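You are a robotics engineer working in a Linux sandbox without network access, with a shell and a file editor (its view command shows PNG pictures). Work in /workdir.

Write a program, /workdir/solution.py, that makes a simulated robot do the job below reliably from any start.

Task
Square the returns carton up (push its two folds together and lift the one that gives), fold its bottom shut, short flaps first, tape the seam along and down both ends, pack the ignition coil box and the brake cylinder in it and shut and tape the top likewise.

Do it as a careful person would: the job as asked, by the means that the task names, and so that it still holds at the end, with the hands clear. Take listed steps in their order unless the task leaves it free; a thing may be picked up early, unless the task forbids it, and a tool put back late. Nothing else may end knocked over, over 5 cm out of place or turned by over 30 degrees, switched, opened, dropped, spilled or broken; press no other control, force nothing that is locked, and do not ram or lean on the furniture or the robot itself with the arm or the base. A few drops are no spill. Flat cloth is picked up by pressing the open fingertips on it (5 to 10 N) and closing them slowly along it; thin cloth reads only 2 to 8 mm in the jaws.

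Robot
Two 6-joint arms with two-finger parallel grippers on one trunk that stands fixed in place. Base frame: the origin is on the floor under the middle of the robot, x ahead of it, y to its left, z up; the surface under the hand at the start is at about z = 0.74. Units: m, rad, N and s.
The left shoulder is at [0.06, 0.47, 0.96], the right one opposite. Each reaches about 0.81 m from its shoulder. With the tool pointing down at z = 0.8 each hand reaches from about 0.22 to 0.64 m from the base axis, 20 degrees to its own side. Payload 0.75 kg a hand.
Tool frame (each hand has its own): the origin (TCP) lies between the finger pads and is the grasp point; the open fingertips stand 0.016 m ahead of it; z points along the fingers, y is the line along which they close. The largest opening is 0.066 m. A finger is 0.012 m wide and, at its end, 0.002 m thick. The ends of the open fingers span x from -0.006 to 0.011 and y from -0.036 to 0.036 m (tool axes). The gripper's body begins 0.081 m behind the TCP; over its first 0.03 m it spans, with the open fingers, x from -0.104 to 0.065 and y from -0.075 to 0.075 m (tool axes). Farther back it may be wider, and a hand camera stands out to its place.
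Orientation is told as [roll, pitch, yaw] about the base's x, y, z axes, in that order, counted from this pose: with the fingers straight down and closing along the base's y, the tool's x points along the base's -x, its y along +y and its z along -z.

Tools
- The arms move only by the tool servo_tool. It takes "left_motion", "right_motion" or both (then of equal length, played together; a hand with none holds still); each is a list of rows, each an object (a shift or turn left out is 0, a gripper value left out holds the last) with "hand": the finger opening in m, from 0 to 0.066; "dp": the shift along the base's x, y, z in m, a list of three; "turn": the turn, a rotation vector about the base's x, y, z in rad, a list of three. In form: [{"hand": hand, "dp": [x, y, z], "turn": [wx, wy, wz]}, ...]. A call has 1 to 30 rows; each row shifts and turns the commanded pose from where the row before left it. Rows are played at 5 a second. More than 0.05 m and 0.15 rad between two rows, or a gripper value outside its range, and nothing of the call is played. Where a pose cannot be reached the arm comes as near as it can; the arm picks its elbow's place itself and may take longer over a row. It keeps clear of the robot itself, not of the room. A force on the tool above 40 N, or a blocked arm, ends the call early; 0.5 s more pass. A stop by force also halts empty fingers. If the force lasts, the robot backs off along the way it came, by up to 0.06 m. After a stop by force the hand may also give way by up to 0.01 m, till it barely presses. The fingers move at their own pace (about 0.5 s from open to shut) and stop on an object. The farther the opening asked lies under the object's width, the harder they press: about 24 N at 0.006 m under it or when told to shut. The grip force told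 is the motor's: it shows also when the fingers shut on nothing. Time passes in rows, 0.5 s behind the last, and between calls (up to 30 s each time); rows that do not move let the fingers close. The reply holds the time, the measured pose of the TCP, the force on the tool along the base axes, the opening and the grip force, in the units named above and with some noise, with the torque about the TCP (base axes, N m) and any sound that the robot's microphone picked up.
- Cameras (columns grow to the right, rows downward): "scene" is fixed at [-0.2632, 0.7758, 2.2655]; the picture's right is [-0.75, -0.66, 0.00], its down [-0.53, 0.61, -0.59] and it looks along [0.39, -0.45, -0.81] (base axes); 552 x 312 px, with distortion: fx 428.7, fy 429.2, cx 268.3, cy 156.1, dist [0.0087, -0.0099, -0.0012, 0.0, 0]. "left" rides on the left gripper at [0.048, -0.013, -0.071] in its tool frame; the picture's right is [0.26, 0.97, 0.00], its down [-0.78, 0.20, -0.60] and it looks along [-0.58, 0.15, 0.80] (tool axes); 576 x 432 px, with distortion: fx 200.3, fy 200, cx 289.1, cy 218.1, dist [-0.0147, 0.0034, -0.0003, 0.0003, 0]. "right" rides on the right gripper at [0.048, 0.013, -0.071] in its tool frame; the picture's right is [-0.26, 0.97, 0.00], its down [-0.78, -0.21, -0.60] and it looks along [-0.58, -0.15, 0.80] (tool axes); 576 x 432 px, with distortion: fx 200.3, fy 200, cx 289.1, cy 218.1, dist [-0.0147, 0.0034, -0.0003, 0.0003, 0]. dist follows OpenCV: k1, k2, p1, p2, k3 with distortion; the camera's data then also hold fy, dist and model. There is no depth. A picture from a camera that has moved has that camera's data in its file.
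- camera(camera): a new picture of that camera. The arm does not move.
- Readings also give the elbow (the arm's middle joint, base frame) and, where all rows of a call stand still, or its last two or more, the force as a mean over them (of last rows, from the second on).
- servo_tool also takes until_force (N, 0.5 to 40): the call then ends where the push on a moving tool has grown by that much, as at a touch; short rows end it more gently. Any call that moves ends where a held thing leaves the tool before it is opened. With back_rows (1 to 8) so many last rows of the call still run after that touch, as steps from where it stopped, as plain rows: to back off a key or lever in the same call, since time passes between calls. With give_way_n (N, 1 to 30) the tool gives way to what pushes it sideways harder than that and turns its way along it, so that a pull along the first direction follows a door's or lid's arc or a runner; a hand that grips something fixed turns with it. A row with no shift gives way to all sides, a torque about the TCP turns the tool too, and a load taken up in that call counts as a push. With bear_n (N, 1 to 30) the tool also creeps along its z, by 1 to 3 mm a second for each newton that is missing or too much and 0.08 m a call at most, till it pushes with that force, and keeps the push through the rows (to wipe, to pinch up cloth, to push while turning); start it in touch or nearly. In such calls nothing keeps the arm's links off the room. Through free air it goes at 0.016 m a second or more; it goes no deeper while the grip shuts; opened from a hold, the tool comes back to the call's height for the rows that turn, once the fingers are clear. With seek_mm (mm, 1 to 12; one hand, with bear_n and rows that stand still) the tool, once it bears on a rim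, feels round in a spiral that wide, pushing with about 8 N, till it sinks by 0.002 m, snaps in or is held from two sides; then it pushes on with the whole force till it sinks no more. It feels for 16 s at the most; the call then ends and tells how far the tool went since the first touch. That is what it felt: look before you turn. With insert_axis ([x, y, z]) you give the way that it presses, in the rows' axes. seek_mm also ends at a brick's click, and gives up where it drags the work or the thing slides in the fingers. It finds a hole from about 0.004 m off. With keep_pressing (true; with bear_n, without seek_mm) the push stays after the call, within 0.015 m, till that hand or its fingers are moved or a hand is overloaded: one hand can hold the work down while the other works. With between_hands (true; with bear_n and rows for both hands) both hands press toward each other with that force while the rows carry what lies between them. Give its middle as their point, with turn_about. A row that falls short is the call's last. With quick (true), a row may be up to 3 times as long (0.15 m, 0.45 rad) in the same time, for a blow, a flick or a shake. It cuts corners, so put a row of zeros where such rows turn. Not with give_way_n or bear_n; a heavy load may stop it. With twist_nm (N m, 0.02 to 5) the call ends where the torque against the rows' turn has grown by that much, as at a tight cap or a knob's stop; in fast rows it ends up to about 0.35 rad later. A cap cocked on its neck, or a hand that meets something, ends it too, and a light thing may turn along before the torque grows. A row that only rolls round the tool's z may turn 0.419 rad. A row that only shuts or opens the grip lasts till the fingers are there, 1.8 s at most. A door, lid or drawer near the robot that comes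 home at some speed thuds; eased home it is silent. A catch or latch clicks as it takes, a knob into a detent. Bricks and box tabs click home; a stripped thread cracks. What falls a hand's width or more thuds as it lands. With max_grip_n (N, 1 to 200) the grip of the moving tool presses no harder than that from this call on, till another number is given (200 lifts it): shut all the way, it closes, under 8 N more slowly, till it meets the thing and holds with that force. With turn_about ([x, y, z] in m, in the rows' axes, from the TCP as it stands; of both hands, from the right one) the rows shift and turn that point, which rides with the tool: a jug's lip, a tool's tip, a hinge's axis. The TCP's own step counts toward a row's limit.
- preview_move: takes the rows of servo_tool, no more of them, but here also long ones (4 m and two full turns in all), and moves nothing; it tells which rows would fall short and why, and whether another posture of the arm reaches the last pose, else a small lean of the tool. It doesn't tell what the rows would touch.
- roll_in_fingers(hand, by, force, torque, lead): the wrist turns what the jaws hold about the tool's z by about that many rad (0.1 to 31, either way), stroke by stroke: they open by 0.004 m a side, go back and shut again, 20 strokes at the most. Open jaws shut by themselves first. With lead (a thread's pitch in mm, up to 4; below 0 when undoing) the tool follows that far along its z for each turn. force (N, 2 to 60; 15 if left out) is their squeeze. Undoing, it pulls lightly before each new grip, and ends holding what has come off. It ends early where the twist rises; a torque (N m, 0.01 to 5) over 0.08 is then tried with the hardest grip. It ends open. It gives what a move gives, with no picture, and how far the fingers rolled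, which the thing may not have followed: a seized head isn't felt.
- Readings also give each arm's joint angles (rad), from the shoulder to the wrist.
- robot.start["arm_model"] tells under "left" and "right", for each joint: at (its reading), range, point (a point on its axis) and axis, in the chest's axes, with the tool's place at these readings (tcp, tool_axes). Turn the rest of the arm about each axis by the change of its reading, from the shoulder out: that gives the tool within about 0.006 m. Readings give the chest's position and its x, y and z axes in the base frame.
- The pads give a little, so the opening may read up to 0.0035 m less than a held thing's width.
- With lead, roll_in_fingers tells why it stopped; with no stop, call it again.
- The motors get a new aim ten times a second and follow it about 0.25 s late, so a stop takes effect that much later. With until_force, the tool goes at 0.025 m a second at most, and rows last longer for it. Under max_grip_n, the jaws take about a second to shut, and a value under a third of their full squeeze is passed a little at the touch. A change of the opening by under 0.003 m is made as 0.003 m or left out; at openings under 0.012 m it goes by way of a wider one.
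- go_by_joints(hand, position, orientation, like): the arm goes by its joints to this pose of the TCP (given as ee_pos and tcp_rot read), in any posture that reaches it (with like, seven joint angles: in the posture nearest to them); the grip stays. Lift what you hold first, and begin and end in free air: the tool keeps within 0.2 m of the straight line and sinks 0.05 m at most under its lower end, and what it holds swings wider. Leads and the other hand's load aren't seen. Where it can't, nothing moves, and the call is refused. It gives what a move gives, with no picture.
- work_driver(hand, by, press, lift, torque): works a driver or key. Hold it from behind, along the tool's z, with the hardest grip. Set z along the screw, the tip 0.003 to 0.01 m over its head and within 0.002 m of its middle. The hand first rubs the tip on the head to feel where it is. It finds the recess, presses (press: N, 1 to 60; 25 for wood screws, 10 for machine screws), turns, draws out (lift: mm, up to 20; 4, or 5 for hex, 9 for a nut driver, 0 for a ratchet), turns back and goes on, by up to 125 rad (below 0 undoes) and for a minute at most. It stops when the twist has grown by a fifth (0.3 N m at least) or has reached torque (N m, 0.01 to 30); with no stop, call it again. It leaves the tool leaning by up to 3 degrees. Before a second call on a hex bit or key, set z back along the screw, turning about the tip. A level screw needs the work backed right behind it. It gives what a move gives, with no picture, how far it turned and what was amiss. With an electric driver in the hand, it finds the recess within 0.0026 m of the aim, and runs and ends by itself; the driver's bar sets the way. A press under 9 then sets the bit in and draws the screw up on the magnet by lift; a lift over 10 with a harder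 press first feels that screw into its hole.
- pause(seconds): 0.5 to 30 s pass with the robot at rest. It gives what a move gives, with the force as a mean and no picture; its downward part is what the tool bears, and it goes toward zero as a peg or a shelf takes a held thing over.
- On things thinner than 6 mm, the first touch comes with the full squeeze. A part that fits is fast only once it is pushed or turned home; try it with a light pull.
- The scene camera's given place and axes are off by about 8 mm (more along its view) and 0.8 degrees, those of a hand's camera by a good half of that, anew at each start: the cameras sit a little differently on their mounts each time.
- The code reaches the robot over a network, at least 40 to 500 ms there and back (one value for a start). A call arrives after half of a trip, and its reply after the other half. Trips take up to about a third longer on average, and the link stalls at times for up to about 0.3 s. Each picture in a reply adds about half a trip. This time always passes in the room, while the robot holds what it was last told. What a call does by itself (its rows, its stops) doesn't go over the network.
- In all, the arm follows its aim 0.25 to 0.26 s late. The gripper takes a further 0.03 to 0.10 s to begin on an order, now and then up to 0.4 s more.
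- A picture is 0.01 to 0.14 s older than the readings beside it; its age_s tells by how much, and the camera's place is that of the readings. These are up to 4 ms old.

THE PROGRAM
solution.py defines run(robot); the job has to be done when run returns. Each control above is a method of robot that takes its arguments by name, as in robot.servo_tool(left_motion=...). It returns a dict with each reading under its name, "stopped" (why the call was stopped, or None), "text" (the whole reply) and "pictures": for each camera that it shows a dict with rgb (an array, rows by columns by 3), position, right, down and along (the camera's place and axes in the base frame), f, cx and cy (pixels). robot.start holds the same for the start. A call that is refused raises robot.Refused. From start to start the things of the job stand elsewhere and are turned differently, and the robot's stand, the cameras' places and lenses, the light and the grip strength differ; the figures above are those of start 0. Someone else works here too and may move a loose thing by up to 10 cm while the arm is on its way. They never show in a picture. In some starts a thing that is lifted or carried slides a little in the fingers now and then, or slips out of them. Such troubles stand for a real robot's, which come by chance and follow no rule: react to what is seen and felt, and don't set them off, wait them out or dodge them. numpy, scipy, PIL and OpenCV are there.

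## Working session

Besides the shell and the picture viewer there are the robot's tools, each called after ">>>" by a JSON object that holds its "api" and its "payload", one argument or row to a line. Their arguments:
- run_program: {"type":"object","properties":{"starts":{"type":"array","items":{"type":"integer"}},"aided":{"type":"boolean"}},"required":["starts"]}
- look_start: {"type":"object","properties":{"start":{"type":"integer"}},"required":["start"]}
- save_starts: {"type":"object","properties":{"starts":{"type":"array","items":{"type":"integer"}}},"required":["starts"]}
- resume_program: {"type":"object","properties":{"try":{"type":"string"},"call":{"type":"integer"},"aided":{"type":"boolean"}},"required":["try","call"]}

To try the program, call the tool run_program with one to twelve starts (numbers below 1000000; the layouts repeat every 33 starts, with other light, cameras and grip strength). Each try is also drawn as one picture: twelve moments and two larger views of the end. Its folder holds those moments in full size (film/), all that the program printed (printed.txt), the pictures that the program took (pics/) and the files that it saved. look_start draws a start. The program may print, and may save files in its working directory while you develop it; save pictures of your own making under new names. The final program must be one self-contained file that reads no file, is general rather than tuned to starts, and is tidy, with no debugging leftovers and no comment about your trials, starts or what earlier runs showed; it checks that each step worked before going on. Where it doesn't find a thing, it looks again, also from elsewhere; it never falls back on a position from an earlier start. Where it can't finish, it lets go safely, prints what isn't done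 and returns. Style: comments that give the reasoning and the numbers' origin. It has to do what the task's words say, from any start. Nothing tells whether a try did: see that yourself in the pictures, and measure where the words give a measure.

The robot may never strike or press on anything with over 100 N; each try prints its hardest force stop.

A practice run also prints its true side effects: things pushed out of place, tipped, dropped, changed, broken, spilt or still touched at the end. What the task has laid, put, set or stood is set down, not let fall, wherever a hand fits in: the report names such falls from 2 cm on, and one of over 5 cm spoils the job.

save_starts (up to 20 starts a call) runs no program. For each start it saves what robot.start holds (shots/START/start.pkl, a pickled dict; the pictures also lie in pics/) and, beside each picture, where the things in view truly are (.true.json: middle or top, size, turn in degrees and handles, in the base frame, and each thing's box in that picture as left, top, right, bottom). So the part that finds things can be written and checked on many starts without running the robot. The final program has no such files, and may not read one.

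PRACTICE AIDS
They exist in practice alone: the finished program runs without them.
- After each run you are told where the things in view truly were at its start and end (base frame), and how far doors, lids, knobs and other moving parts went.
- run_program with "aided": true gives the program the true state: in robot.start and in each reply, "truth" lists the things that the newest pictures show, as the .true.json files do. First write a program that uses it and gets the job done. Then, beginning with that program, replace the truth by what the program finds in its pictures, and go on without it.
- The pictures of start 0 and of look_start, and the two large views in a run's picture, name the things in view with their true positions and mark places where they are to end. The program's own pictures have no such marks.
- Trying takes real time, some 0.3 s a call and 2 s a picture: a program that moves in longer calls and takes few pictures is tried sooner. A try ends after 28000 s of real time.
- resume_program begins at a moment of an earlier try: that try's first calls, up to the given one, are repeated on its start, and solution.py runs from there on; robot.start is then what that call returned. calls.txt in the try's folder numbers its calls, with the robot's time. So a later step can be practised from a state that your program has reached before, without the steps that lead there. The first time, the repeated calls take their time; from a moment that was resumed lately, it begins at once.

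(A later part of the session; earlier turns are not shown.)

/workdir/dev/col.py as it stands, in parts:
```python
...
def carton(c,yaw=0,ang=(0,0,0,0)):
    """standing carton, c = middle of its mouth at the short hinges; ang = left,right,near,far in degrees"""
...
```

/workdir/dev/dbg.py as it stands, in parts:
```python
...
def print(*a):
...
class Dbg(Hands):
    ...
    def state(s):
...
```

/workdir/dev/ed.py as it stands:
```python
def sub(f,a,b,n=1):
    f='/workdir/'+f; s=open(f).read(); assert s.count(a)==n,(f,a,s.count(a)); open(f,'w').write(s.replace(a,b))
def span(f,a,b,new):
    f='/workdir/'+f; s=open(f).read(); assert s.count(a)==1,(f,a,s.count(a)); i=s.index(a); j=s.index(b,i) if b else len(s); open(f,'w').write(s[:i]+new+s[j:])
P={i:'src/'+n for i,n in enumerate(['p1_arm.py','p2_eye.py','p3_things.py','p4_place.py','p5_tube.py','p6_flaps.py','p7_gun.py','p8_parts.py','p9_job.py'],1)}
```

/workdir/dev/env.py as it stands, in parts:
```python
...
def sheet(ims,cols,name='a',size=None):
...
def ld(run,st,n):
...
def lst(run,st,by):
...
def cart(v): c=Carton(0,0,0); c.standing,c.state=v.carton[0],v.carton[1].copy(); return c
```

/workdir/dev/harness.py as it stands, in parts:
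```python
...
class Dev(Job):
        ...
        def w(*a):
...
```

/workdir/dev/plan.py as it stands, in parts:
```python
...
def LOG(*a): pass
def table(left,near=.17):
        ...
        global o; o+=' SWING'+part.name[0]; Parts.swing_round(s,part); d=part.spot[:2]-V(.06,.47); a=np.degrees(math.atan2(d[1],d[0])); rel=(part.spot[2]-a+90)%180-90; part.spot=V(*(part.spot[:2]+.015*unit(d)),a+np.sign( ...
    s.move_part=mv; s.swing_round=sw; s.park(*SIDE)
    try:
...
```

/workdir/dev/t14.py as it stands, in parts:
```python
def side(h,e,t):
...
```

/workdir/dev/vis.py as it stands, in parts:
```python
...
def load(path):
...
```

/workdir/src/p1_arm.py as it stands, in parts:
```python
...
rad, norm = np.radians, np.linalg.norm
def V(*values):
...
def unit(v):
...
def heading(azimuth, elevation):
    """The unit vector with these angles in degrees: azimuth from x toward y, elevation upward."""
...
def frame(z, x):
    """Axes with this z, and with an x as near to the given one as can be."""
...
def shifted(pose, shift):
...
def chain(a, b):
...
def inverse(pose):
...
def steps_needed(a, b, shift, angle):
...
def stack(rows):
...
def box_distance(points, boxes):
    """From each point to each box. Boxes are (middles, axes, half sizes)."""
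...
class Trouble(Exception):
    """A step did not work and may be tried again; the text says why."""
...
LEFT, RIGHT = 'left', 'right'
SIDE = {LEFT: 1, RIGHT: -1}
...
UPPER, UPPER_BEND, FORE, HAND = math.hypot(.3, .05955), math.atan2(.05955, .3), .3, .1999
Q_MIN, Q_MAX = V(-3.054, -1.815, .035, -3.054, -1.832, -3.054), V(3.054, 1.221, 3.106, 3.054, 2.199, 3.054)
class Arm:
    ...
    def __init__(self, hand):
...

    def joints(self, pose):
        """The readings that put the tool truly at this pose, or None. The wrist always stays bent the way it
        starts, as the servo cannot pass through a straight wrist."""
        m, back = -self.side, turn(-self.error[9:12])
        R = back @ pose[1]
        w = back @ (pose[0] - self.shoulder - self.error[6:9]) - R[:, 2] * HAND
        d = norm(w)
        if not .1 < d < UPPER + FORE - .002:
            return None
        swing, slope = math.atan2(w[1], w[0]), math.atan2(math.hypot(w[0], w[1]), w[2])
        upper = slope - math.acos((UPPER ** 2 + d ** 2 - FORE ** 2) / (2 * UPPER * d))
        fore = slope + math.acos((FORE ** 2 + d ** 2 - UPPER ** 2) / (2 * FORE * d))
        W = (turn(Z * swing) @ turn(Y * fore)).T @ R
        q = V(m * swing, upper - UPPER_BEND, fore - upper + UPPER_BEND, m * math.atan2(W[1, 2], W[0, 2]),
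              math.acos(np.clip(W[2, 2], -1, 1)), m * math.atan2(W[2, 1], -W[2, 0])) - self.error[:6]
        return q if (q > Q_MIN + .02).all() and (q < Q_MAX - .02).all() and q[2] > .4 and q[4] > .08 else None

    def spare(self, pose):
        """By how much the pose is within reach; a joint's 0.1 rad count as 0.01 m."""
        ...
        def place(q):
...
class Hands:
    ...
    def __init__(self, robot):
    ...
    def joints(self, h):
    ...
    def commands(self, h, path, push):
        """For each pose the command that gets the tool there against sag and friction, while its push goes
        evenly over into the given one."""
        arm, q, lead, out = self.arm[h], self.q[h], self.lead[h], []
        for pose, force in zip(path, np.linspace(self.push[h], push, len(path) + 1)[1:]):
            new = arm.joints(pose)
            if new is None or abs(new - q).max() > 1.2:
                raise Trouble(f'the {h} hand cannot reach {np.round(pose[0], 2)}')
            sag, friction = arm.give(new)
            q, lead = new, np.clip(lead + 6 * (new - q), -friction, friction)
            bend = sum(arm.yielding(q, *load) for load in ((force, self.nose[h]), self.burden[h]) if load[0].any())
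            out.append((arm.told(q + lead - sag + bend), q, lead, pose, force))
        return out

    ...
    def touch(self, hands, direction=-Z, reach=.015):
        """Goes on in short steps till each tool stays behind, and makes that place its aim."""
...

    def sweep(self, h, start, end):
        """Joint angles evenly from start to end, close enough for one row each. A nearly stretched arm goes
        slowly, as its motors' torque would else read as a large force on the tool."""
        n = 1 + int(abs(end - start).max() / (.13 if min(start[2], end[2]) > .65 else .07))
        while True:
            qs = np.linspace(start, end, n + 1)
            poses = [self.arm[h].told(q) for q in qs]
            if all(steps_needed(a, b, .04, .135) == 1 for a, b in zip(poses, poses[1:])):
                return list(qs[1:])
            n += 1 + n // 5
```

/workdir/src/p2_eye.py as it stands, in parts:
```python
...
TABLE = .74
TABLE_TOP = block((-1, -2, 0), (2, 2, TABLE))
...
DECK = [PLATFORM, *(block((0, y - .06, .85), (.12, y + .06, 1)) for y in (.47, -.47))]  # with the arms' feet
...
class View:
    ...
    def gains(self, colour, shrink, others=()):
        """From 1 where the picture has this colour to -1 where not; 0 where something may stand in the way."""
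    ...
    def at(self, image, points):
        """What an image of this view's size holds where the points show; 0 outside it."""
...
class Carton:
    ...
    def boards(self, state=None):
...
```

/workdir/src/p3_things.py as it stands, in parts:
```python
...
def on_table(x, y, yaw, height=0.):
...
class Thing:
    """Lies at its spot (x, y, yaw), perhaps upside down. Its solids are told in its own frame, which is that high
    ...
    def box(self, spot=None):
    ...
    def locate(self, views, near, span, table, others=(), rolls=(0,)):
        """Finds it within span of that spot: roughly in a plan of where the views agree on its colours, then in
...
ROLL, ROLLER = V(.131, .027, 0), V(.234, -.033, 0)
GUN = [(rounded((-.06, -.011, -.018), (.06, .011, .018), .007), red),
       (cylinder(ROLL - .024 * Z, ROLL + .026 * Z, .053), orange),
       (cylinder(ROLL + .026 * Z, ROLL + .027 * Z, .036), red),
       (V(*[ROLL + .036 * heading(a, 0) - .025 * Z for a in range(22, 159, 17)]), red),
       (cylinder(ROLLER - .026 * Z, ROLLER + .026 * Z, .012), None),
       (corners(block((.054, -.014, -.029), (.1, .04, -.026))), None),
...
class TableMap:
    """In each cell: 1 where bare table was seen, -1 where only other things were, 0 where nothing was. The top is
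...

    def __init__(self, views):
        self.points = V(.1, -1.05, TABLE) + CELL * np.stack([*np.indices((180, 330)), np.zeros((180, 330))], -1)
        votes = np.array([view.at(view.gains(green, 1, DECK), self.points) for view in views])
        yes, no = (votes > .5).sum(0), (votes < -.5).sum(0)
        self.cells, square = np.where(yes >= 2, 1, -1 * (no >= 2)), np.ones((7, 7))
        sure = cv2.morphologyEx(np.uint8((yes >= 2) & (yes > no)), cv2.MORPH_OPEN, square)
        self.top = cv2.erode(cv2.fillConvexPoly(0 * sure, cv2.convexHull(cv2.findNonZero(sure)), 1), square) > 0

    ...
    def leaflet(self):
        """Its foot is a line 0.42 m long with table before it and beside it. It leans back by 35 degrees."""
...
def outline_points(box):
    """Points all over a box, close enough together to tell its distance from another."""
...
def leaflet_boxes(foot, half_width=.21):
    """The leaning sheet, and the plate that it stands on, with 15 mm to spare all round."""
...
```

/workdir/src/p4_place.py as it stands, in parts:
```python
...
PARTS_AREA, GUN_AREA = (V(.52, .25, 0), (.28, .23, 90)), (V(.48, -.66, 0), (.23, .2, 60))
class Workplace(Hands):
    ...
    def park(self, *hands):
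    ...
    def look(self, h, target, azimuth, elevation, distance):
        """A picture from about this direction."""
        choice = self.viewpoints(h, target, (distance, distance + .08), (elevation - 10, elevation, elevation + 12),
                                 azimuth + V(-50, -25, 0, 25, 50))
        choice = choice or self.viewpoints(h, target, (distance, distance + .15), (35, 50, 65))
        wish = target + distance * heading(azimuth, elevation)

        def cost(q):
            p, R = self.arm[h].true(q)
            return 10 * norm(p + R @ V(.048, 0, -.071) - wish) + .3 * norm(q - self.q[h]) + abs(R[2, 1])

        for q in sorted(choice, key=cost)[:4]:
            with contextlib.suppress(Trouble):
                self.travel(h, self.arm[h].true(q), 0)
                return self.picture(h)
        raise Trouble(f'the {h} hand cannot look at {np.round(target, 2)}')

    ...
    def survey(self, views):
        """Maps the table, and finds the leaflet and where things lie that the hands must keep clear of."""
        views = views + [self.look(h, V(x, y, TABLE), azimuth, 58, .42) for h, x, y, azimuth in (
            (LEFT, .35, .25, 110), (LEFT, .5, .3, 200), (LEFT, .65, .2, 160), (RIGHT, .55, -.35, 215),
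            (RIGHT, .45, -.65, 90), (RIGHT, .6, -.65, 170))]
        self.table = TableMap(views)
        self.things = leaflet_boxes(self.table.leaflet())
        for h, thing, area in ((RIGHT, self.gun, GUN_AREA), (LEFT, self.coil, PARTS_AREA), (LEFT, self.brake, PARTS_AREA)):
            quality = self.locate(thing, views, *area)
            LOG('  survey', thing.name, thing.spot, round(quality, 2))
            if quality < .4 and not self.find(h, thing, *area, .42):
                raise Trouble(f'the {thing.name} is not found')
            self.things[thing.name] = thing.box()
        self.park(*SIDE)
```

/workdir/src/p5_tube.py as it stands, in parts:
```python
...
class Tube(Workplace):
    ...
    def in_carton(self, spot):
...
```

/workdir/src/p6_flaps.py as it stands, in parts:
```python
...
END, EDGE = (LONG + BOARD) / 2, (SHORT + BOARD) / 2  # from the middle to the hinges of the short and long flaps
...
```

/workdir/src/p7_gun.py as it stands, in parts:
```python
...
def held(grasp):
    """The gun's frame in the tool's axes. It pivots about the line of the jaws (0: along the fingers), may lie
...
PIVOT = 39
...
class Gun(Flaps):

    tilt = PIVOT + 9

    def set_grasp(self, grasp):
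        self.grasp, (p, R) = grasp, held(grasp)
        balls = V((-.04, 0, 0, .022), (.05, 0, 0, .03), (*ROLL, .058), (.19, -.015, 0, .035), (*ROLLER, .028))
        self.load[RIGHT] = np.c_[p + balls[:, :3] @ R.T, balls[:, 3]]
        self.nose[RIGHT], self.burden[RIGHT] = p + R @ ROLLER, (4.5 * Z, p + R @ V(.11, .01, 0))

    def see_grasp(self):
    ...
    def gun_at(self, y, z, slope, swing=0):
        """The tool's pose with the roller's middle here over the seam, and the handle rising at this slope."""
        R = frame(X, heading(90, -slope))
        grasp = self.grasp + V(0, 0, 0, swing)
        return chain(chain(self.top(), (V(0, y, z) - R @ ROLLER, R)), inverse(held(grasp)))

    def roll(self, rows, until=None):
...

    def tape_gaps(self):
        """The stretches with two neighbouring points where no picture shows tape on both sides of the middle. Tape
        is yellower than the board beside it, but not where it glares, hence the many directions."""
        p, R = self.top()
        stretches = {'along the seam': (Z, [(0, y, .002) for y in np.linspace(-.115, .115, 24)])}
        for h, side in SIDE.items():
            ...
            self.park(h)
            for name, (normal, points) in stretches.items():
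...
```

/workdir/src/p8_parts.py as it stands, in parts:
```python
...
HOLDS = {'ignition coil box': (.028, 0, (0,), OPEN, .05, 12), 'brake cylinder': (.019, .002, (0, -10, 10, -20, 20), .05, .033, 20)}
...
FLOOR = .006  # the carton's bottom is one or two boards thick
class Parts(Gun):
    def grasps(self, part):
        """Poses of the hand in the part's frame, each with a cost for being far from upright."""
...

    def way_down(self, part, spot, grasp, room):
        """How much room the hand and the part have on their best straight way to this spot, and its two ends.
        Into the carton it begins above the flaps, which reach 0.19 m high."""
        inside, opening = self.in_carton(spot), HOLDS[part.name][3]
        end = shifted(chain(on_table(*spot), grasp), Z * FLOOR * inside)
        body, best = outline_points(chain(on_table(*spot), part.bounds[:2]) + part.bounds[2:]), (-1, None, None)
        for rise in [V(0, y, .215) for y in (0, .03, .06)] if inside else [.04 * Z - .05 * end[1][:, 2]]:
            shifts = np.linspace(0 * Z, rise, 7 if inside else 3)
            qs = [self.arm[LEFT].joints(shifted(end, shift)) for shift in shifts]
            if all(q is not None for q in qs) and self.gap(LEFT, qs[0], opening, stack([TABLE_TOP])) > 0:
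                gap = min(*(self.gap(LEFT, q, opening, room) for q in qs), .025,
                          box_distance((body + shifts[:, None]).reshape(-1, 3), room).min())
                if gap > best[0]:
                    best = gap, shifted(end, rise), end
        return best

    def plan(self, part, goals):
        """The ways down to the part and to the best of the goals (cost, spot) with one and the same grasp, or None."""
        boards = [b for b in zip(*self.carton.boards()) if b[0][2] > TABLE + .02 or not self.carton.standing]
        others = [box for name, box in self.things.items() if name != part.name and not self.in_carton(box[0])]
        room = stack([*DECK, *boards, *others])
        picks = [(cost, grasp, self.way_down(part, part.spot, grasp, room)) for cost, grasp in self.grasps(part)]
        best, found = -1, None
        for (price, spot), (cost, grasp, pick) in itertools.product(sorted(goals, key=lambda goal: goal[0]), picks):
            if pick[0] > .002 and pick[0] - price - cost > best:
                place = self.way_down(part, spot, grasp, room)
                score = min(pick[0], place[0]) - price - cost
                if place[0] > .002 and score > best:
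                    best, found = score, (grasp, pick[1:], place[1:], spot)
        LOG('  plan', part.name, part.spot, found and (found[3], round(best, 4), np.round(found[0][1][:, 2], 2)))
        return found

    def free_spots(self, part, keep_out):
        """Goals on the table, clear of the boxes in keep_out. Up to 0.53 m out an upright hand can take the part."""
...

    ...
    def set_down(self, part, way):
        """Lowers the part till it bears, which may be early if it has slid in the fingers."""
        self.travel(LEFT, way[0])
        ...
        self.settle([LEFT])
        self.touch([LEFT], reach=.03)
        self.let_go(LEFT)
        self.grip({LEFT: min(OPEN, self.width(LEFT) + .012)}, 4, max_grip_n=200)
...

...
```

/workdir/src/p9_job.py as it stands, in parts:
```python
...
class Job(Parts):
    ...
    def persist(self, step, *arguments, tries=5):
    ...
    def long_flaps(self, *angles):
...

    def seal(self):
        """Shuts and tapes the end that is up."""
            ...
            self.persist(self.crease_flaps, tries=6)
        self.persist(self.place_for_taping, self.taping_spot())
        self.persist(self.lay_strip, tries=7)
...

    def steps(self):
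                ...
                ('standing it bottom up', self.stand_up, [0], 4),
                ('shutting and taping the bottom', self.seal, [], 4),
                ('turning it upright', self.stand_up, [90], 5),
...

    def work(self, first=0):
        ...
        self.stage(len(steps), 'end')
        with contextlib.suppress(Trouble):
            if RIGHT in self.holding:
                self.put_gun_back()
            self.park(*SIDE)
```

```bash
cd /workdir; grep -H -B2 -A1 "NOTE.*right hand): the held thing left" runs/09[2-7]_start*/loud.txt | grep -v "^--\|TROUBLE\|park>\|retreat\|return_gun #" | sed 's/runs.//; s/.loud.txt//; s/: the held thing left the tool//' | cut -c1-170; echo; grep -h -A2 "put_gun_back>hang_gun" runs/097_start{6,9,11,12,13,17}/loud.txt | grep -v "^--" | cut -c1-150 | head -18
```

```text
092_start4-#250 square_up>overfold R(386,-19,902) e23,-21,-5 F-8,-28,23 w67 c(350,102,826) y9.9 W75.7 b:l0,r0,f1,b0 t:l0,r0,f0,b0
092_start4-#251 square_up>overfold R(387,-18,901) e24,-21,-5 F-5,-26,22 w67 c(351,102,826) y10.4 W75.8 b:l0,r0,f1,b0 t:l0,r0,f0,b0
092_start4:  NOTE #252 ['stopped in row 3 (right hand)'] w 0,66
092_start4-#253 square_up>overfold L(326,283,797) e2,1,3 F3,0,-5 w0 c(334,133,817) y5.9 W59.5 b:l0,r0,f1,b0 t:l0,r0,f0,b0
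092_start5-#219 square_up>overfold R(394,-48,901) e21,-22,-6 F-5,-25,22 w66 c(372,68,827) y11.6 W75.2 b:l-1,r0,f1,b0 t:l-1,r0,f2,b0
092_start5-#220 square_up>overfold R(396,-47,902) e23,-21,-5 F-5,-23,22 w66 c(372,68,827) y12.0 W75.3 b:l-1,r0,f1,b0 t:l-1,r0,f2,b0
092_start5:  NOTE #221 ['stopped in row 3 (right hand)'] w 0,66
092_start5-#222 square_up>overfold L(334,258,791) e0,5,-2 F4,2,-11 w0 c(364,92,839) y10.8 W74.3 b:l-1,r0,f1,b0 t:l-1,r0,f1,b0
092_start6-#296 square_up>overfold R(404,147,902) e28,-18,-4 F-7,-31,21 w67 c(386,266,826) y7.8 W73.5 b:l-1,r0,f1,b1 t:l-1,r0,f1,b1
092_start6-#297 square_up>overfold R(404,146,900) e28,-18,-6 F-6,-26,20 w66 c(386,266,826) y7.6 W73.5 b:l-1,r0,f1,b1 t:l-1,r0,f1,b1
092_start6:  NOTE #298 ['stopped in row 3 (right hand)'] w 0,66
092_start6-#299 square_up>overfold L(368,456,797) e4,10,1 F1,5,-11 w0 c(382,284,837) y6.2 W68.9 b:l-1,r0,f1,b1 t:l-1,r0,f1,b1
094_start7-#501 put_gun_back>hang_gun R(400,-608,1083) e0,2,3 F-7,3,-8 w22 p15.2 s0.5 tip -6,6,17 w21.8 roller -154,-421,-45 th83
094_start7:  NOTE #502 ['heard: thud', 'stopped in row 22 (right hand)'] w 0,0
094_start7-#502 return_gun>put_gun_back R(655,-590,1079) e0,0,0 F5,0,2 w0 p-42.4 s-49.4 tip 175,4,301 w0.0 roller 260,-514,-155 th-177
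095_start27-#132 put_gun_back>hang_gun R(401,-609,1081) e1,1,1 F-8,3,-7 w22 p17.8 s-0.3 tip -6,2,-2 w21.9 roller -114,-425,-50 th85
095_start27:  NOTE #133 ['stopped in row 19 (right hand)'] w 0,0
095_start27-#133 return_gun>put_gun_back R(543,-603,1023) e0,0,0 F1,0,-1 w0 p-44.1 s-7.9 tip 287,10,196 w0.0 roller 165,-448,-115 th-146
096_start19-#790 put_gun_back>hang_gun R(400,-610,1080) e0,0,0 F-8,3,-8 w22 p15.9 s0.3 tip -4,2,3 w22.0 roller -157,-445,34 th85
096_start19:  NOTE #791 ['heard: thud', 'stopped in row 21 (right hand)'] w 0,0
096_start19-#791 return_gun>put_gun_back R(570,-675,1027) e0,0,0 F-2,1,0 w0 p-37.8 s-17.4 tip 200,-155,251 w0.0 roller 260,-409,-68 th-171
097_start8-#304 ready_gun>take_gun R(633,-748,778) e2,0,1 F-8,5,4 w22 b: t:
097_start8-#305 ready_gun>take_gun R(630,-746,887) e-1,2,-10 F3,-2,-8 w22 p-26.3 s-0.5 tip 26,4,6 w21.9 roller 403,-559,-157 th63
097_start8:  NOTE #306 ['stopped in row 10 (right hand)'] w 0,0
097_start8-#306 ready_gun>tilt_gun R(582,-682,969) e0,0,0 F3,-1,1 w0 p-60.0 s15.6 tip 133,74,188 w0.0 roller 317,-569,-156 th-0
097_start8-#735 put_gun_back>hang_gun R(400,-609,1082) e0,1,2 F-9,3,-9 w22 p6.9 s0.7 tip 3,5,5 w21.9 roller -109,-437,24 th86
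097_start8:  NOTE #736 ['stopped in row 27 (right hand)'] w 0,0
097_start8-#736 return_gun>put_gun_back R(621,-733,1021) e0,0,0 F-2,2,0 w0 p-34.7 s-30.5 tip 218,141,242 w0.0 roller 201,-728,-72 th179
097_start8:  NOTE #737 ['stopped in row 1 (right hand)'] w 0,0

#339 put_gun_back>hang_gun R(401,-610,1082) e1,0,2 F-9,2,-8 w22 p10.0 s0.3 tip 0,1,6 w21.8 roller -147,-430,-57 th82
#340 return_gun>put_gun_back R(498,-539,1018) e1,0,3 F0,0,-2 w22 p25.6 s-0.3 tip 3,1,5 w21.7 roller 208,-441,-119 th97
#342 return_gun>put_gun_back R(365,-544,778) e3,0,1 F-5,1,3 w22 p-64.4 s0.0 tip 7,1,-3 w21.8 roller 186,-437,-157 th180
#676 put_gun_back>hang_gun R(400,-610,1081) e0,0,1 F-9,3,-8 w22 p16.7 s0.3 tip -3,1,4 w21.8 roller -190,-450,39 th81
#677 return_gun>put_gun_back R(500,-540,1017) e2,-1,2 F0,-1,0 w22 p29.9 s-0.3 tip 1,1,5 w21.7 roller 174,-452,-44 th95
#679 return_gun>put_gun_back R(363,-544,778) e1,0,1 F-7,1,2 w22 p-63.8 s0.3 tip 5,1,-6 w21.8 roller 165,-449,-73 th176
#402 put_gun_back>hang_gun R(400,-610,1081) e0,0,1 F-9,3,-8 w22 p11.2 s0.4 tip 2,3,13 w22.0 roller -132,-428,-52 th85
#403 return_gun>put_gun_back R(626,-730,1017) e0,-4,2 F-3,1,-2 w22 p19.6 s-0.8 tip 15,4,15 w21.7 roller 341,-602,-105 th90
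#405 return_gun>put_gun_back R(643,-725,785) e3,-1,8 F-12,7,1 w22 p-62.6 s-1.1 tip 22,6,-2 w21.8 roller 449,-595,-157 th53
#772 put_gun_back>hang_gun R(401,-609,1081) e1,1,1 F-8,3,-8 w22 p9.1 s0.6 tip 1,3,12 w21.8 roller -127,-445,28 th85
#773 return_gun>put_gun_back R(626,-727,1018) e0,-1,3 F1,0,-1 w22 p22.7 s-0.4 tip 13,5,13 w21.7 roller 335,-601,-25 th88
#775 return_gun>put_gun_back R(642,-727,784) e3,-3,7 F-12,6,0 w22 p-62.8 s-0.9 tip 21,5,-4 w21.8 roller 452,-598,-72 th25
#394 put_gun_back>hang_gun R(400,-609,1081) e0,1,1 F-7,2,-7 w22 p14.5 s0.4 tip -4,-1,-9 w21.8 roller -174,-414,-59 th82
#395 return_gun>put_gun_back R(614,-617,1017) e0,0,2 F0,0,0 w22 p25.2 s0.4 tip -10,-5,-5 w21.8 roller 258,-568,-125 th110
#397 return_gun>put_gun_back R(497,-549,782) e2,2,5 F-6,1,1 w22 p-63.2 s0.1 tip -5,-5,-5 w21.8 roller 239,-547,-157 th178
#730 put_gun_back>hang_gun R(401,-610,1082) e1,0,2 F-8,2,-8 w22 p19.5 s0.3 tip 4,-1,-10 w21.8 roller -163,-443,42 th85
#731 return_gun>put_gun_back R(613,-618,1018) e0,-1,3 F0,1,-2 w22 p20.0 s0.8 tip -2,-4,-3 w21.8 roller 304,-561,-23 th111
#733 return_gun>put_gun_back R(498,-549,780) e3,2,3 F-5,1,3 w22 p-63.3 s-0.4 tip 3,-6,-6 w21.8 roller 264,-531,-75 th178
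```

```bash
cd /workdir/dev; cat > slips.py <<'E'
import re,glob,sys,numpy as np
for f in sorted(sum([glob.glob('/workdir/runs/%s_start*/loud.txt'%r) for r in sys.argv[1:]],[])):
    ev=[]; last=None; lastg=None
    for l in open(f):
        if 'held thing left' in l and 'NOTE' in l: ev.append('OUT%s%s'%(l.split()[1],'R' if 'right hand' in l else 'L')); last=lastg=None
        m=re.match(r'#(\d+) (\S+) L\((\S+)\) e\S+ F\S+ w(\d+)(.*)',l)
        if m and ('move_part' in m[2] or 'set_down' in m[2]) and 28<int(m[4])<53:
            p=np.array(eval(m[3])); ds=[np.linalg.norm(np.array(eval(x))-p) for x in re.findall(r'[ib]\((\S+?)\)',m[5])]
            if ds and min(ds)<60:
                d=min(ds)
                if last is not None and last[0]>=int(m[1])-1 and d-last[1]>5 and last[2]==m[4]: ev.append('part#%s+%d'%(m[1],d-last[1]))
                last=(int(m[1]),d,m[4])
        m=re.match(r'#(\d+) (\S+) R.* p(\S+) s\S+ tip (\S+) w(\S+)',l)
        if m and float(m[5])>15:
            t=np.array(eval(m[4]))
            if lastg is not None and int(m[1])-lastg[0]<12 and abs(t-lastg[1]).max()>14 and abs(float(m[3])-lastg[2])<30: ev.append('gun#%s:%s%s'%(m[1],m[2].split('>')[0][:9],tuple(int(x) for x in t-lastg[1])))
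            lastg=(int(m[1]),t,float(m[3]))
    print(f.split('/')[3],*ev)
E
python3 slips.py 094 095 096 097 | cut -c1-260
```

```text
094_start1
094_start2
094_start3
094_start4
094_start5
094_start7 OUT#115L OUT#136L OUT#502R gun#547:return_gu(1, 18, 9) OUT#699L
095_start27 OUT#133R
095_start3
095_start5
096_start13
096_start14
096_start16
096_start19 OUT#570L OUT#791R
096_start2
096_start23
096_start3
096_start30 part#87+6
097_start10 OUT#111L part#562+14
097_start11
097_start12 part#581+6
097_start13 part#529+6
097_start14
097_start15
097_start16
097_start17
097_start5
097_start6
097_start8 OUT#306R part#550+6 OUT#736R OUT#737R
097_start9
```

```bash
cd /workdir; head -14 runs/097_start16/log.txt | cut -c1-200; grep -h "survey\|  find" runs/097_start*/log.txt | awk '{q=$NF; n=$1" "$2" "$3; if (q<0.5) c[n" low"]++; else c[n" ok"]++} END {for (k in c) print k, c[k]}' | sort; grep -A12 "TROUBLE pack a hand met" runs/097_start10/log.txt | cut -c1-140; cd dev; python3 v.py 97 16 4 0.55 56-76; python3 -c "
from env import *
print(lst(97,16,'survey'))"
```

```text
===== 0 finding the things
calib [(40, 40), (20, 20), (23, 26), (16, 17), (27, 27), (47, 47), (26, 28), (44, 46), (44, 46), (45, 49), (47, 56), (36, 38), (27, 34), (29, 36), (12, 13), (24, 24), (25, 26), (29, 30), (35, 36), (24
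  leaflet foot [ 0.47 -0.28 -7.  ] 376.0
  survey tape gun [  0.2528  -0.8408 109.1567] 0.0
  find tape gun [ 0.57  -0.456 50.   ] 0.0
  find tape gun [ 0.494 -0.468 30.   ] 0.0
!! TROUBLE get_bearings the tape gun is not found
- get_bearings #78 t169
calib [(63, 65), (20, 20), (75, 77), (19, 19), (26, 27), (24, 28), (32, 32), (36, 38), (49, 55), (52, 52), (44, 52), (47, 48), (43, 43), (27, 28), (35, 35), (36, 39), (33, 34), (20, 20), (30, 36), (18
  leaflet foot [ 0.47 -0.28 -7.  ] 380.0
  survey tape gun [ 0.4221 -0.7105 14.5765] 0.76
  survey ignition coil box [  0.5516   0.1601 -17.5306] 0.66
  survey brake cylinder [ 0.4391  0.2864 59.8529] 0.69
===== 1 making room beside the carton
find brake cylinder ok 37
find ignition coil low 4
find ignition coil ok 38
find tape gun low 4
find tape gun ok 69
survey brake cylinder ok 12
survey ignition coil low 1
survey ignition coil ok 11
survey tape gun low 1
survey tape gun ok 12
!! TROUBLE pack a hand met nothing where it should have touched
- pack #600 t1250
  see_carton 0.87 83 [71]
   model  c(341,5,791) y-0.1 W89.8 [ 86  91  88  92 -25  -2 -23  -1] | true c(337,0,792) y0.0 W90.2 b:l90,r90,f90,b90 t:l0,r0,f-26,b-22
  see_packed ignition coil box [ 0.3094 -0.0817 83.2272] -0.84
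  find ignition coil box [  0.454    0.372  -46.2747] 0.0
  find ignition coil box [  0.414    0.267  -46.2747] 0.0
  find ignition coil box [  0.589   0.217 -60.   ] 0.0
  find ignition coil box [  0.729   0.087 -60.   ] 0.0
!! TROUBLE pack the ignition coil box is not found
- pack #639 t1314
  see_carton 0.84 141 [115]
   model  c(343,4,790) y0.4 W90.7 [ 86  91  88  92 -26  -2 -23  -2] | true c(337,0,792) y0.0 W90.2 b:l90,r90,f90,b90 t:l0,r0,f-26,b-22
[55, 57, 59, 61, 63, 65, 67, 69, 71, 73, 130, 132, 134, 136, 138, 140]
```

View /workdir/view/a.png

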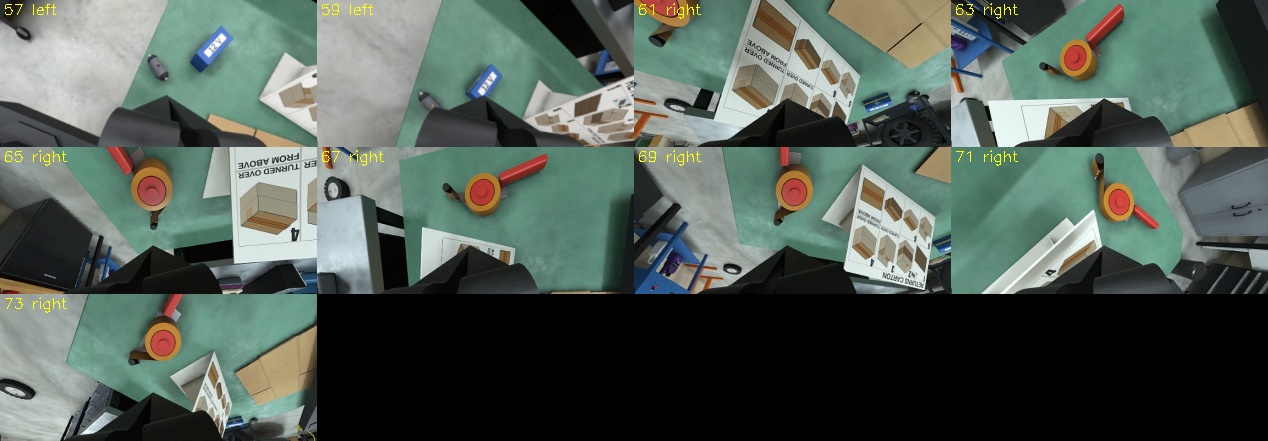

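```bash
cd /workdir/dev; cat > t_loc.py <<'E'
from env import *
def mark(run,st,n):
    d=pickle.load(open(glob.glob('/workdir/runs/%03d_start%d/mark_*_%d.pkl'%(run,st,n))[0],'rb'))
    tb=TableMap.__new__(TableMap); tb.cells,tb.top=d['cells'][0],d['cells'][1]>0; tb.points=V(.1,-1.05,TABLE)+.005*np.stack([*np.indices((180,330)),np.zeros((180,330))],-1)
    return d,tb
def tim(tb): return np.dstack([np.uint8(tb.cells*100+127),np.uint8(tb.top*200),np.uint8(tb.cells*100+127)])[::-1,::-1]
if __name__=='__main__':
  d,tb=mark(97,16,78); d2,tb2=mark(97,10,600); ims=[tim(tb),tim(tb2)]
  vs=[ld(97,16,n) for n in (67,69)]; print([v.cast for v in vs],d['casts']); others=[*DECK,*vs[0].things.values(),*zip(*cart(vs[0]).boards())]
  g=Thing('tape gun',.029,GUN); print(g.locate(vs,*GUN_AREA,tb,others),g.spot)
  for v in vs: ims.append(np.uint8(np.dstack([v.gains(orange,1,others),v.gains(green,1,others),v.gains(red,1,others)])*127+127)[:270])
  ns=lst(97,10,'see_thing'); ns=[n for n in ns if 600<n<639]; print(ns)
  for n in ns[:4]:
    v=ld(97,10,n); ims.append(v.rgb[:270,:,::-1]); print(v.T.get('ignition coil box'),list(v.things))
  sheet(ims,4,size=(330,180))
E
python3 t_loc.py
```

```text
[array([-0.0839, -0.0444]), array([-0.0839, -0.0444])] {'scene': array([ 0.0132, -0.0259]), 'left': array([-0.0243, -0.0487]), 'right': array([-0.0839, -0.0444])}
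0.0 [ 0.57  -0.456 50.   ]
[611, 613, 615, 617, 619, 621, 623, 625]
{'name': 'ignition coil box', 'centre': [0.452, 0.442, 0.915], 'size': [0.11, 0.05, 0.055], 'yaw': -74.0, 'tilt': 31, 'foot_top_z': [0.862, 0.968]} ['leaflet', 'plate', 'tape gun', 'brake cylinder']
{'name': 'ignition coil box', 'centre': [0.452, 0.31, 0.954], 'size': [0.11, 0.05, 0.055], 'yaw': -141.0, 'tilt': 23, 'foot_top_z': [0.907, 1.002]} ['leaflet', 'plate', 'tape gun', 'brake cylinder']
{'name': 'ignition coil box', 'centre': [0.568, 0.441, 0.913], 'size': [0.11, 0.05, 0.055], 'yaw': -128.0, 'tilt': 32, 'foot_top_z': [0.86, 0.966]} ['leaflet', 'plate', 'tape gun', 'brake cylinder']
{'name': 'ignition coil box', 'centre': [0.517, 0.264, 0.947], 'size': [0.11, 0.05, 0.055], 'yaw': -130.0, 'tilt': 26, 'foot_top_z': [0.897, 0.997]} ['leaflet', 'plate', 'tape gun', 'brake cylinder']
```

View /workdir/view/a.png

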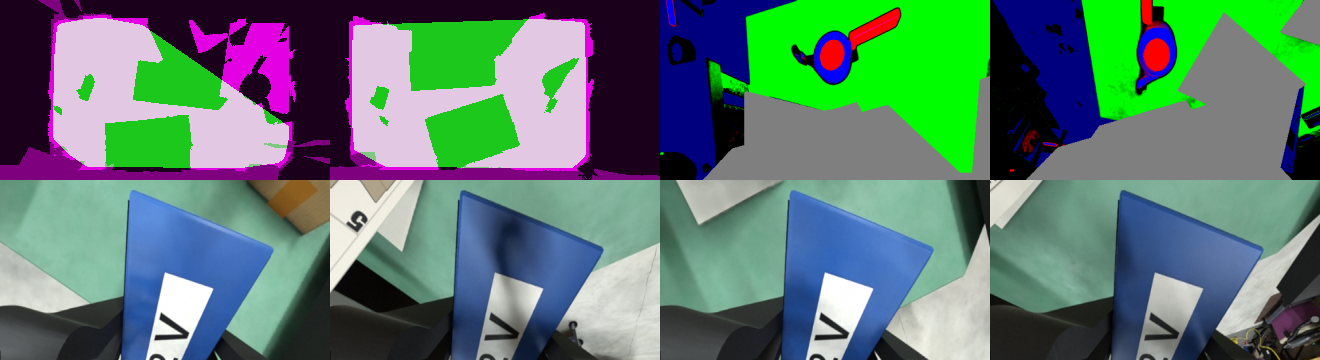

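```bash
cd /workdir/dev; python3 - <<'E'
from ed import *
# table map
sub(P[3],"    def __init__(self, views):\n        self.points = V(.1, -1.05","    def __init__(self, views, others=()):\n        self.points = V(.1, -1.05")
sub(P[3],"view.gains(green, 1, DECK), self.points)","view.gains(green, 1, [*DECK, *others]), self.points)")
sub(P[4],"""        self.table = TableMap(views)
        self.things = leaflet_boxes(self.table.leaflet())
""","""        self.things = leaflet_boxes(TableMap(views).leaflet())
        self.table = TableMap(views, self.things.values())
""")
sub(P[4],'''        """A picture from about this direction."""
''','''        """A picture from about this direction."""
        if h in self.holding:
            raise Trouble(f'the {h} hand is not free')
''')
# IK at the limits
span(P[1],"    def joints(self, pose):\n        \"\"\"The readings that","        m, back =",'''    def joints(self, pose, margin=1):
        """The readings that put the tool truly at this pose, or None; with margin 0 right up to the arm's limits.
        The wrist always stays bent the way it starts, as the servo cannot pass through a straight wrist."""
''')
sub(P[1],"        if not .1 < d < UPPER + FORE - .002:","        if not .1 < d < UPPER + FORE - .003 * margin:")
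sub(P[1],"        return q if (q > Q_MIN + .02).all() and (q < Q_MAX - .02).all() and q[2] > .4 and q[4] > .08 else None",
 "        return q if np.minimum(q - Q_MIN, Q_MAX - q).min() > .025 * margin - .005 and q[4] > .08 * margin else None")
sub(P[1],"""        arm, q, lead, out = self.arm[h], self.q[h], self.lead[h], []
        for pose, force in zip(path, np.linspace(self.push[h], push, len(path) + 1)[1:]):
            new = arm.joints(pose)
""","""        arm, q, lead, out = self.arm[h], self.q[h], self.lead[h], []
        margin = arm.joints(self.aim[h]) is not None  # an arm that has got to its limits must be let out again
        for pose, force in zip(path, np.linspace(self.push[h], push, len(path) + 1)[1:]):
            new = arm.joints(pose, margin)
""")
span(P[1],"    def sweep(self, h, start, end):","",'''    def sweep(self, h, start, end):
        """Joint angles on the straight way from start to end, one for each row. A nearly stretched arm goes slowly,
        as its elbow's friction would else read as 40 N on the tool."""
        qs, told, share = [start], self.arm[h].told, 0
        while share < 1:
            step = np.interp(qs[-1][2], (.55, .9), (.025, .13)) / (abs(end - start).max() + 1e-6)
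            while steps_needed(told(qs[-1]), told(q := start + min(share + step, 1) * (end - start)), .04, .135) > 1:
                step *= .85
            qs.append(q)
            share += step
        return qs[1:]
''')
# parts
span(P[8],"    def way_down(self, part, spot, grasp, room):","    def free_spots",'''    def way_down(self, part, spot, grasp, room):
        """The best straight way to this spot: how much room the hand and the part have on it, a cost for a nearly
        stretched arm, and its two ends; or None. Into the carton it begins above the flaps, which reach 0.19 m high."""
        inside, opening = self.in_carton(spot), HOLDS[part.name][3]
        end = shifted(chain(on_table(*spot), grasp), Z * FLOOR * inside)
        body, ways = outline_points(chain(on_table(*spot), part.bounds[:2]) + part.bounds[2:]), []
        for rise in [V(0, y, .215) for y in (0, .03, .06)] if inside else [.04 * Z - .05 * end[1][:, 2]]:
            shifts, top = np.linspace(0 * Z, rise, 7 if inside else 3), shifted(end, rise)
            qs = [self.arm[LEFT].joints(shifted(end, shift)) for shift in shifts]
            if all(q is not None for q in qs) and self.gap(LEFT, qs[0], opening, stack([TABLE_TOP])) > 0:
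                gap = min(*(self.gap(LEFT, q, opening, room) for q in qs), .025,
                          box_distance((body + shifts[:, None]).reshape(-1, 3), room).min())
                if gap > .002:
                    ways.append((gap, .4 * max(.02 - self.arm[LEFT].spare(top), 0), top, end))
        return max(ways, key=lambda way: way[0] - way[1], default=None)

    def plan(self, part, goals):
        """The ways down to the part and to the best of the goals (cost, spot) with one and the same grasp, or None."""
        boards = [b for b in zip(*self.carton.boards()) if b[0][2] > TABLE + .02 or not self.carton.standing]
        others = [box for name, box in self.things.items() if name != part.name and not self.in_carton(box[0])]
        room = stack([*DECK, *boards, *others])
        picks = [(cost, grasp, self.way_down(part, part.spot, grasp, room)) for cost, grasp in self.grasps(part)]
        best, found = -1, None
        for (price, spot), (cost, grasp, pick) in itertools.product(sorted(goals, key=lambda goal: goal[0]), picks):
            if pick and pick[0] - pick[1] - price - cost > best and (place := self.way_down(part, spot, grasp, room)):
                score = min(pick[0], place[0]) - pick[1] - place[1] - price - cost
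                if score > best:
                    best, found = score, (grasp, pick[2:], place[2:], spot)
        LOG('  plan', part.name, part.spot, found and (found[3], round(best, 4), np.round(found[0][1][:, 2], 2), [round(self.arm[LEFT].spare(w[0]), 3) for w in found[1:3]]))
        return found

''')
sub(P[8],'''        """Lowers the part till it bears, which may be early if it has slid in the fingers."""''','''        """Lowers the part till it bears, which may be early if it has slid in the fingers. Where no touch is felt
        even 16 mm too low, it has been sliding back up in them."""''')
sub(P[8],"""        self.touch([LEFT], reach=.03)
""","""        with contextlib.suppress(Trouble):
            self.touch([LEFT], reach=.03)
""")
# gun
sub(P[7],'''    tilt = PIVOT + 9
''','''    tilt, aside = PIVOT + 9, 0
''')
sub(P[7],'''        """The tool's pose with the roller's middle here over the seam, and the handle rising at this slope."""
        R = frame(X, heading(90, -slope))
        grasp = self.grasp + V(0, 0, 0, swing)
        return chain(chain(self.top(), (V(0, y, z) - R @ ROLLER, R)), inverse(held(grasp)))
''','''        """The tool's pose with the roller's middle here over the seam, and the handle rising at this slope. Tape
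        takes only within 12 mm of the seam, and past the left wall the drag carries the roller 8 mm to the far side."""
        R, x = frame(X, heading(90, -slope)), self.aside + np.interp(slope, (85, 92), (-.008, 0))
        grasp = self.grasp + V(0, 0, 0, swing)
        return chain(chain(self.top(), (V(x, y, z) - R @ ROLLER, R)), inverse(held(grasp)))
''')
span(P[7],"    def tape_gaps(self):","        p, R = self.top()",'''    def bare_points(self):
        """How many points along the seam and down the ends no picture shows tape on both sides of. Tape is yellower
        than the board beside it, but not where it glares, hence the many directions."""
''')
span(P[7],"        stretches = {'along the seam'","",'''        stretches = [(Z, [(0, y, .002) for y in np.linspace(-.115, .115, 24)])]
        stretches += [(side * Y, [(0, side * END, -z) for z in (.012, .02, .028, .036)]) for side in SIDE.values()]
        taped = [np.zeros((2, len(points)), bool) for _, points in stretches]
        for (turned, elevation, y), h in itertools.product(((95, 35, .1), (110, 65, .04), (40, 62, 0), (60, 40, .08)), SIDE):
            view = self.look(h, p + R @ Y * y * SIDE[h], 180 - turned * SIDE[h], elevation, .3)
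            self.park(h)
            for found, (normal, points) in zip(taped, stretches):
                across = p + (V(*points) + V(-.05, -.008, .008, .05)[:, None, None] * X) @ R.T
                yellow, shown = view.at(view.yellow, across), view.at(view.gains(cardboard, 1), across) != 0
                if unit(view.pose[0] - across[1].mean(0)) @ R @ normal > .25:
                    found |= shown[1:3] & shown[::3] & (yellow[1:3] - yellow[::3] > .2)
            LOG('  tape', *(''.join('.:#'[int(b)] for b in t.sum(0)) for t in taped))
            if np.hstack(taped).all():
                break
        return (~np.hstack(taped).all(0)).sum()
''')
span(P[9],"    def seal(self):","        self.persist(self.place_for_taping",'''    def seal(self, strips):
        """Shuts and tapes the end that is up. A further strip is aimed a little to one side or the other, and after
        the second one a single point may stay unseen."""
        if RIGHT in self.holding:
            self.persist(self.return_gun)
        laid = next(strips)
        if self.carton.state[9:].min() > 80 and self.long_flaps(54, 90).min() > 80:
            if self.bare_points() <= (laid > 1):
                return True
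        else:
            self.persist(self.crease_flaps, tries=6)
        self.aside = (0, -.005, .005)[laid % 3]
''')
sub(P[9],"self.seal, [], 4)","self.seal, [itertools.count()], 5)",2)
E
grep -n "tape_gaps" *.py ../src/*.py | head; python3 dry.py 400 | grep -E 'TROUBLE|Error|calls|Stopped'; sed -i 's/s.swing_round=sw/s.rake_nearer=sw/' plan.py; sed -n '/def sw/,/^    s.move_part/p' plan.py | cut -c1-200
```

```text
dry.py:23:_tg=G['Gun'].tape_gaps; G['Gun'].tape_gaps=lambda s:_tg(s) and []
 738 calls
    def sw(part):
        global o; o+=' SWING'+part.name[0]; Parts.swing_round(s,part); d=part.spot[:2]-V(.06,.47); a=np.degrees(math.atan2(d[1],d[0])); rel=(part.spot[2]-a+90)%180-90; part.spot=V(*(part.spot[:2]+.015
    s.move_part=mv; s.rake_nearer=sw; s.park(*SIDE)
```

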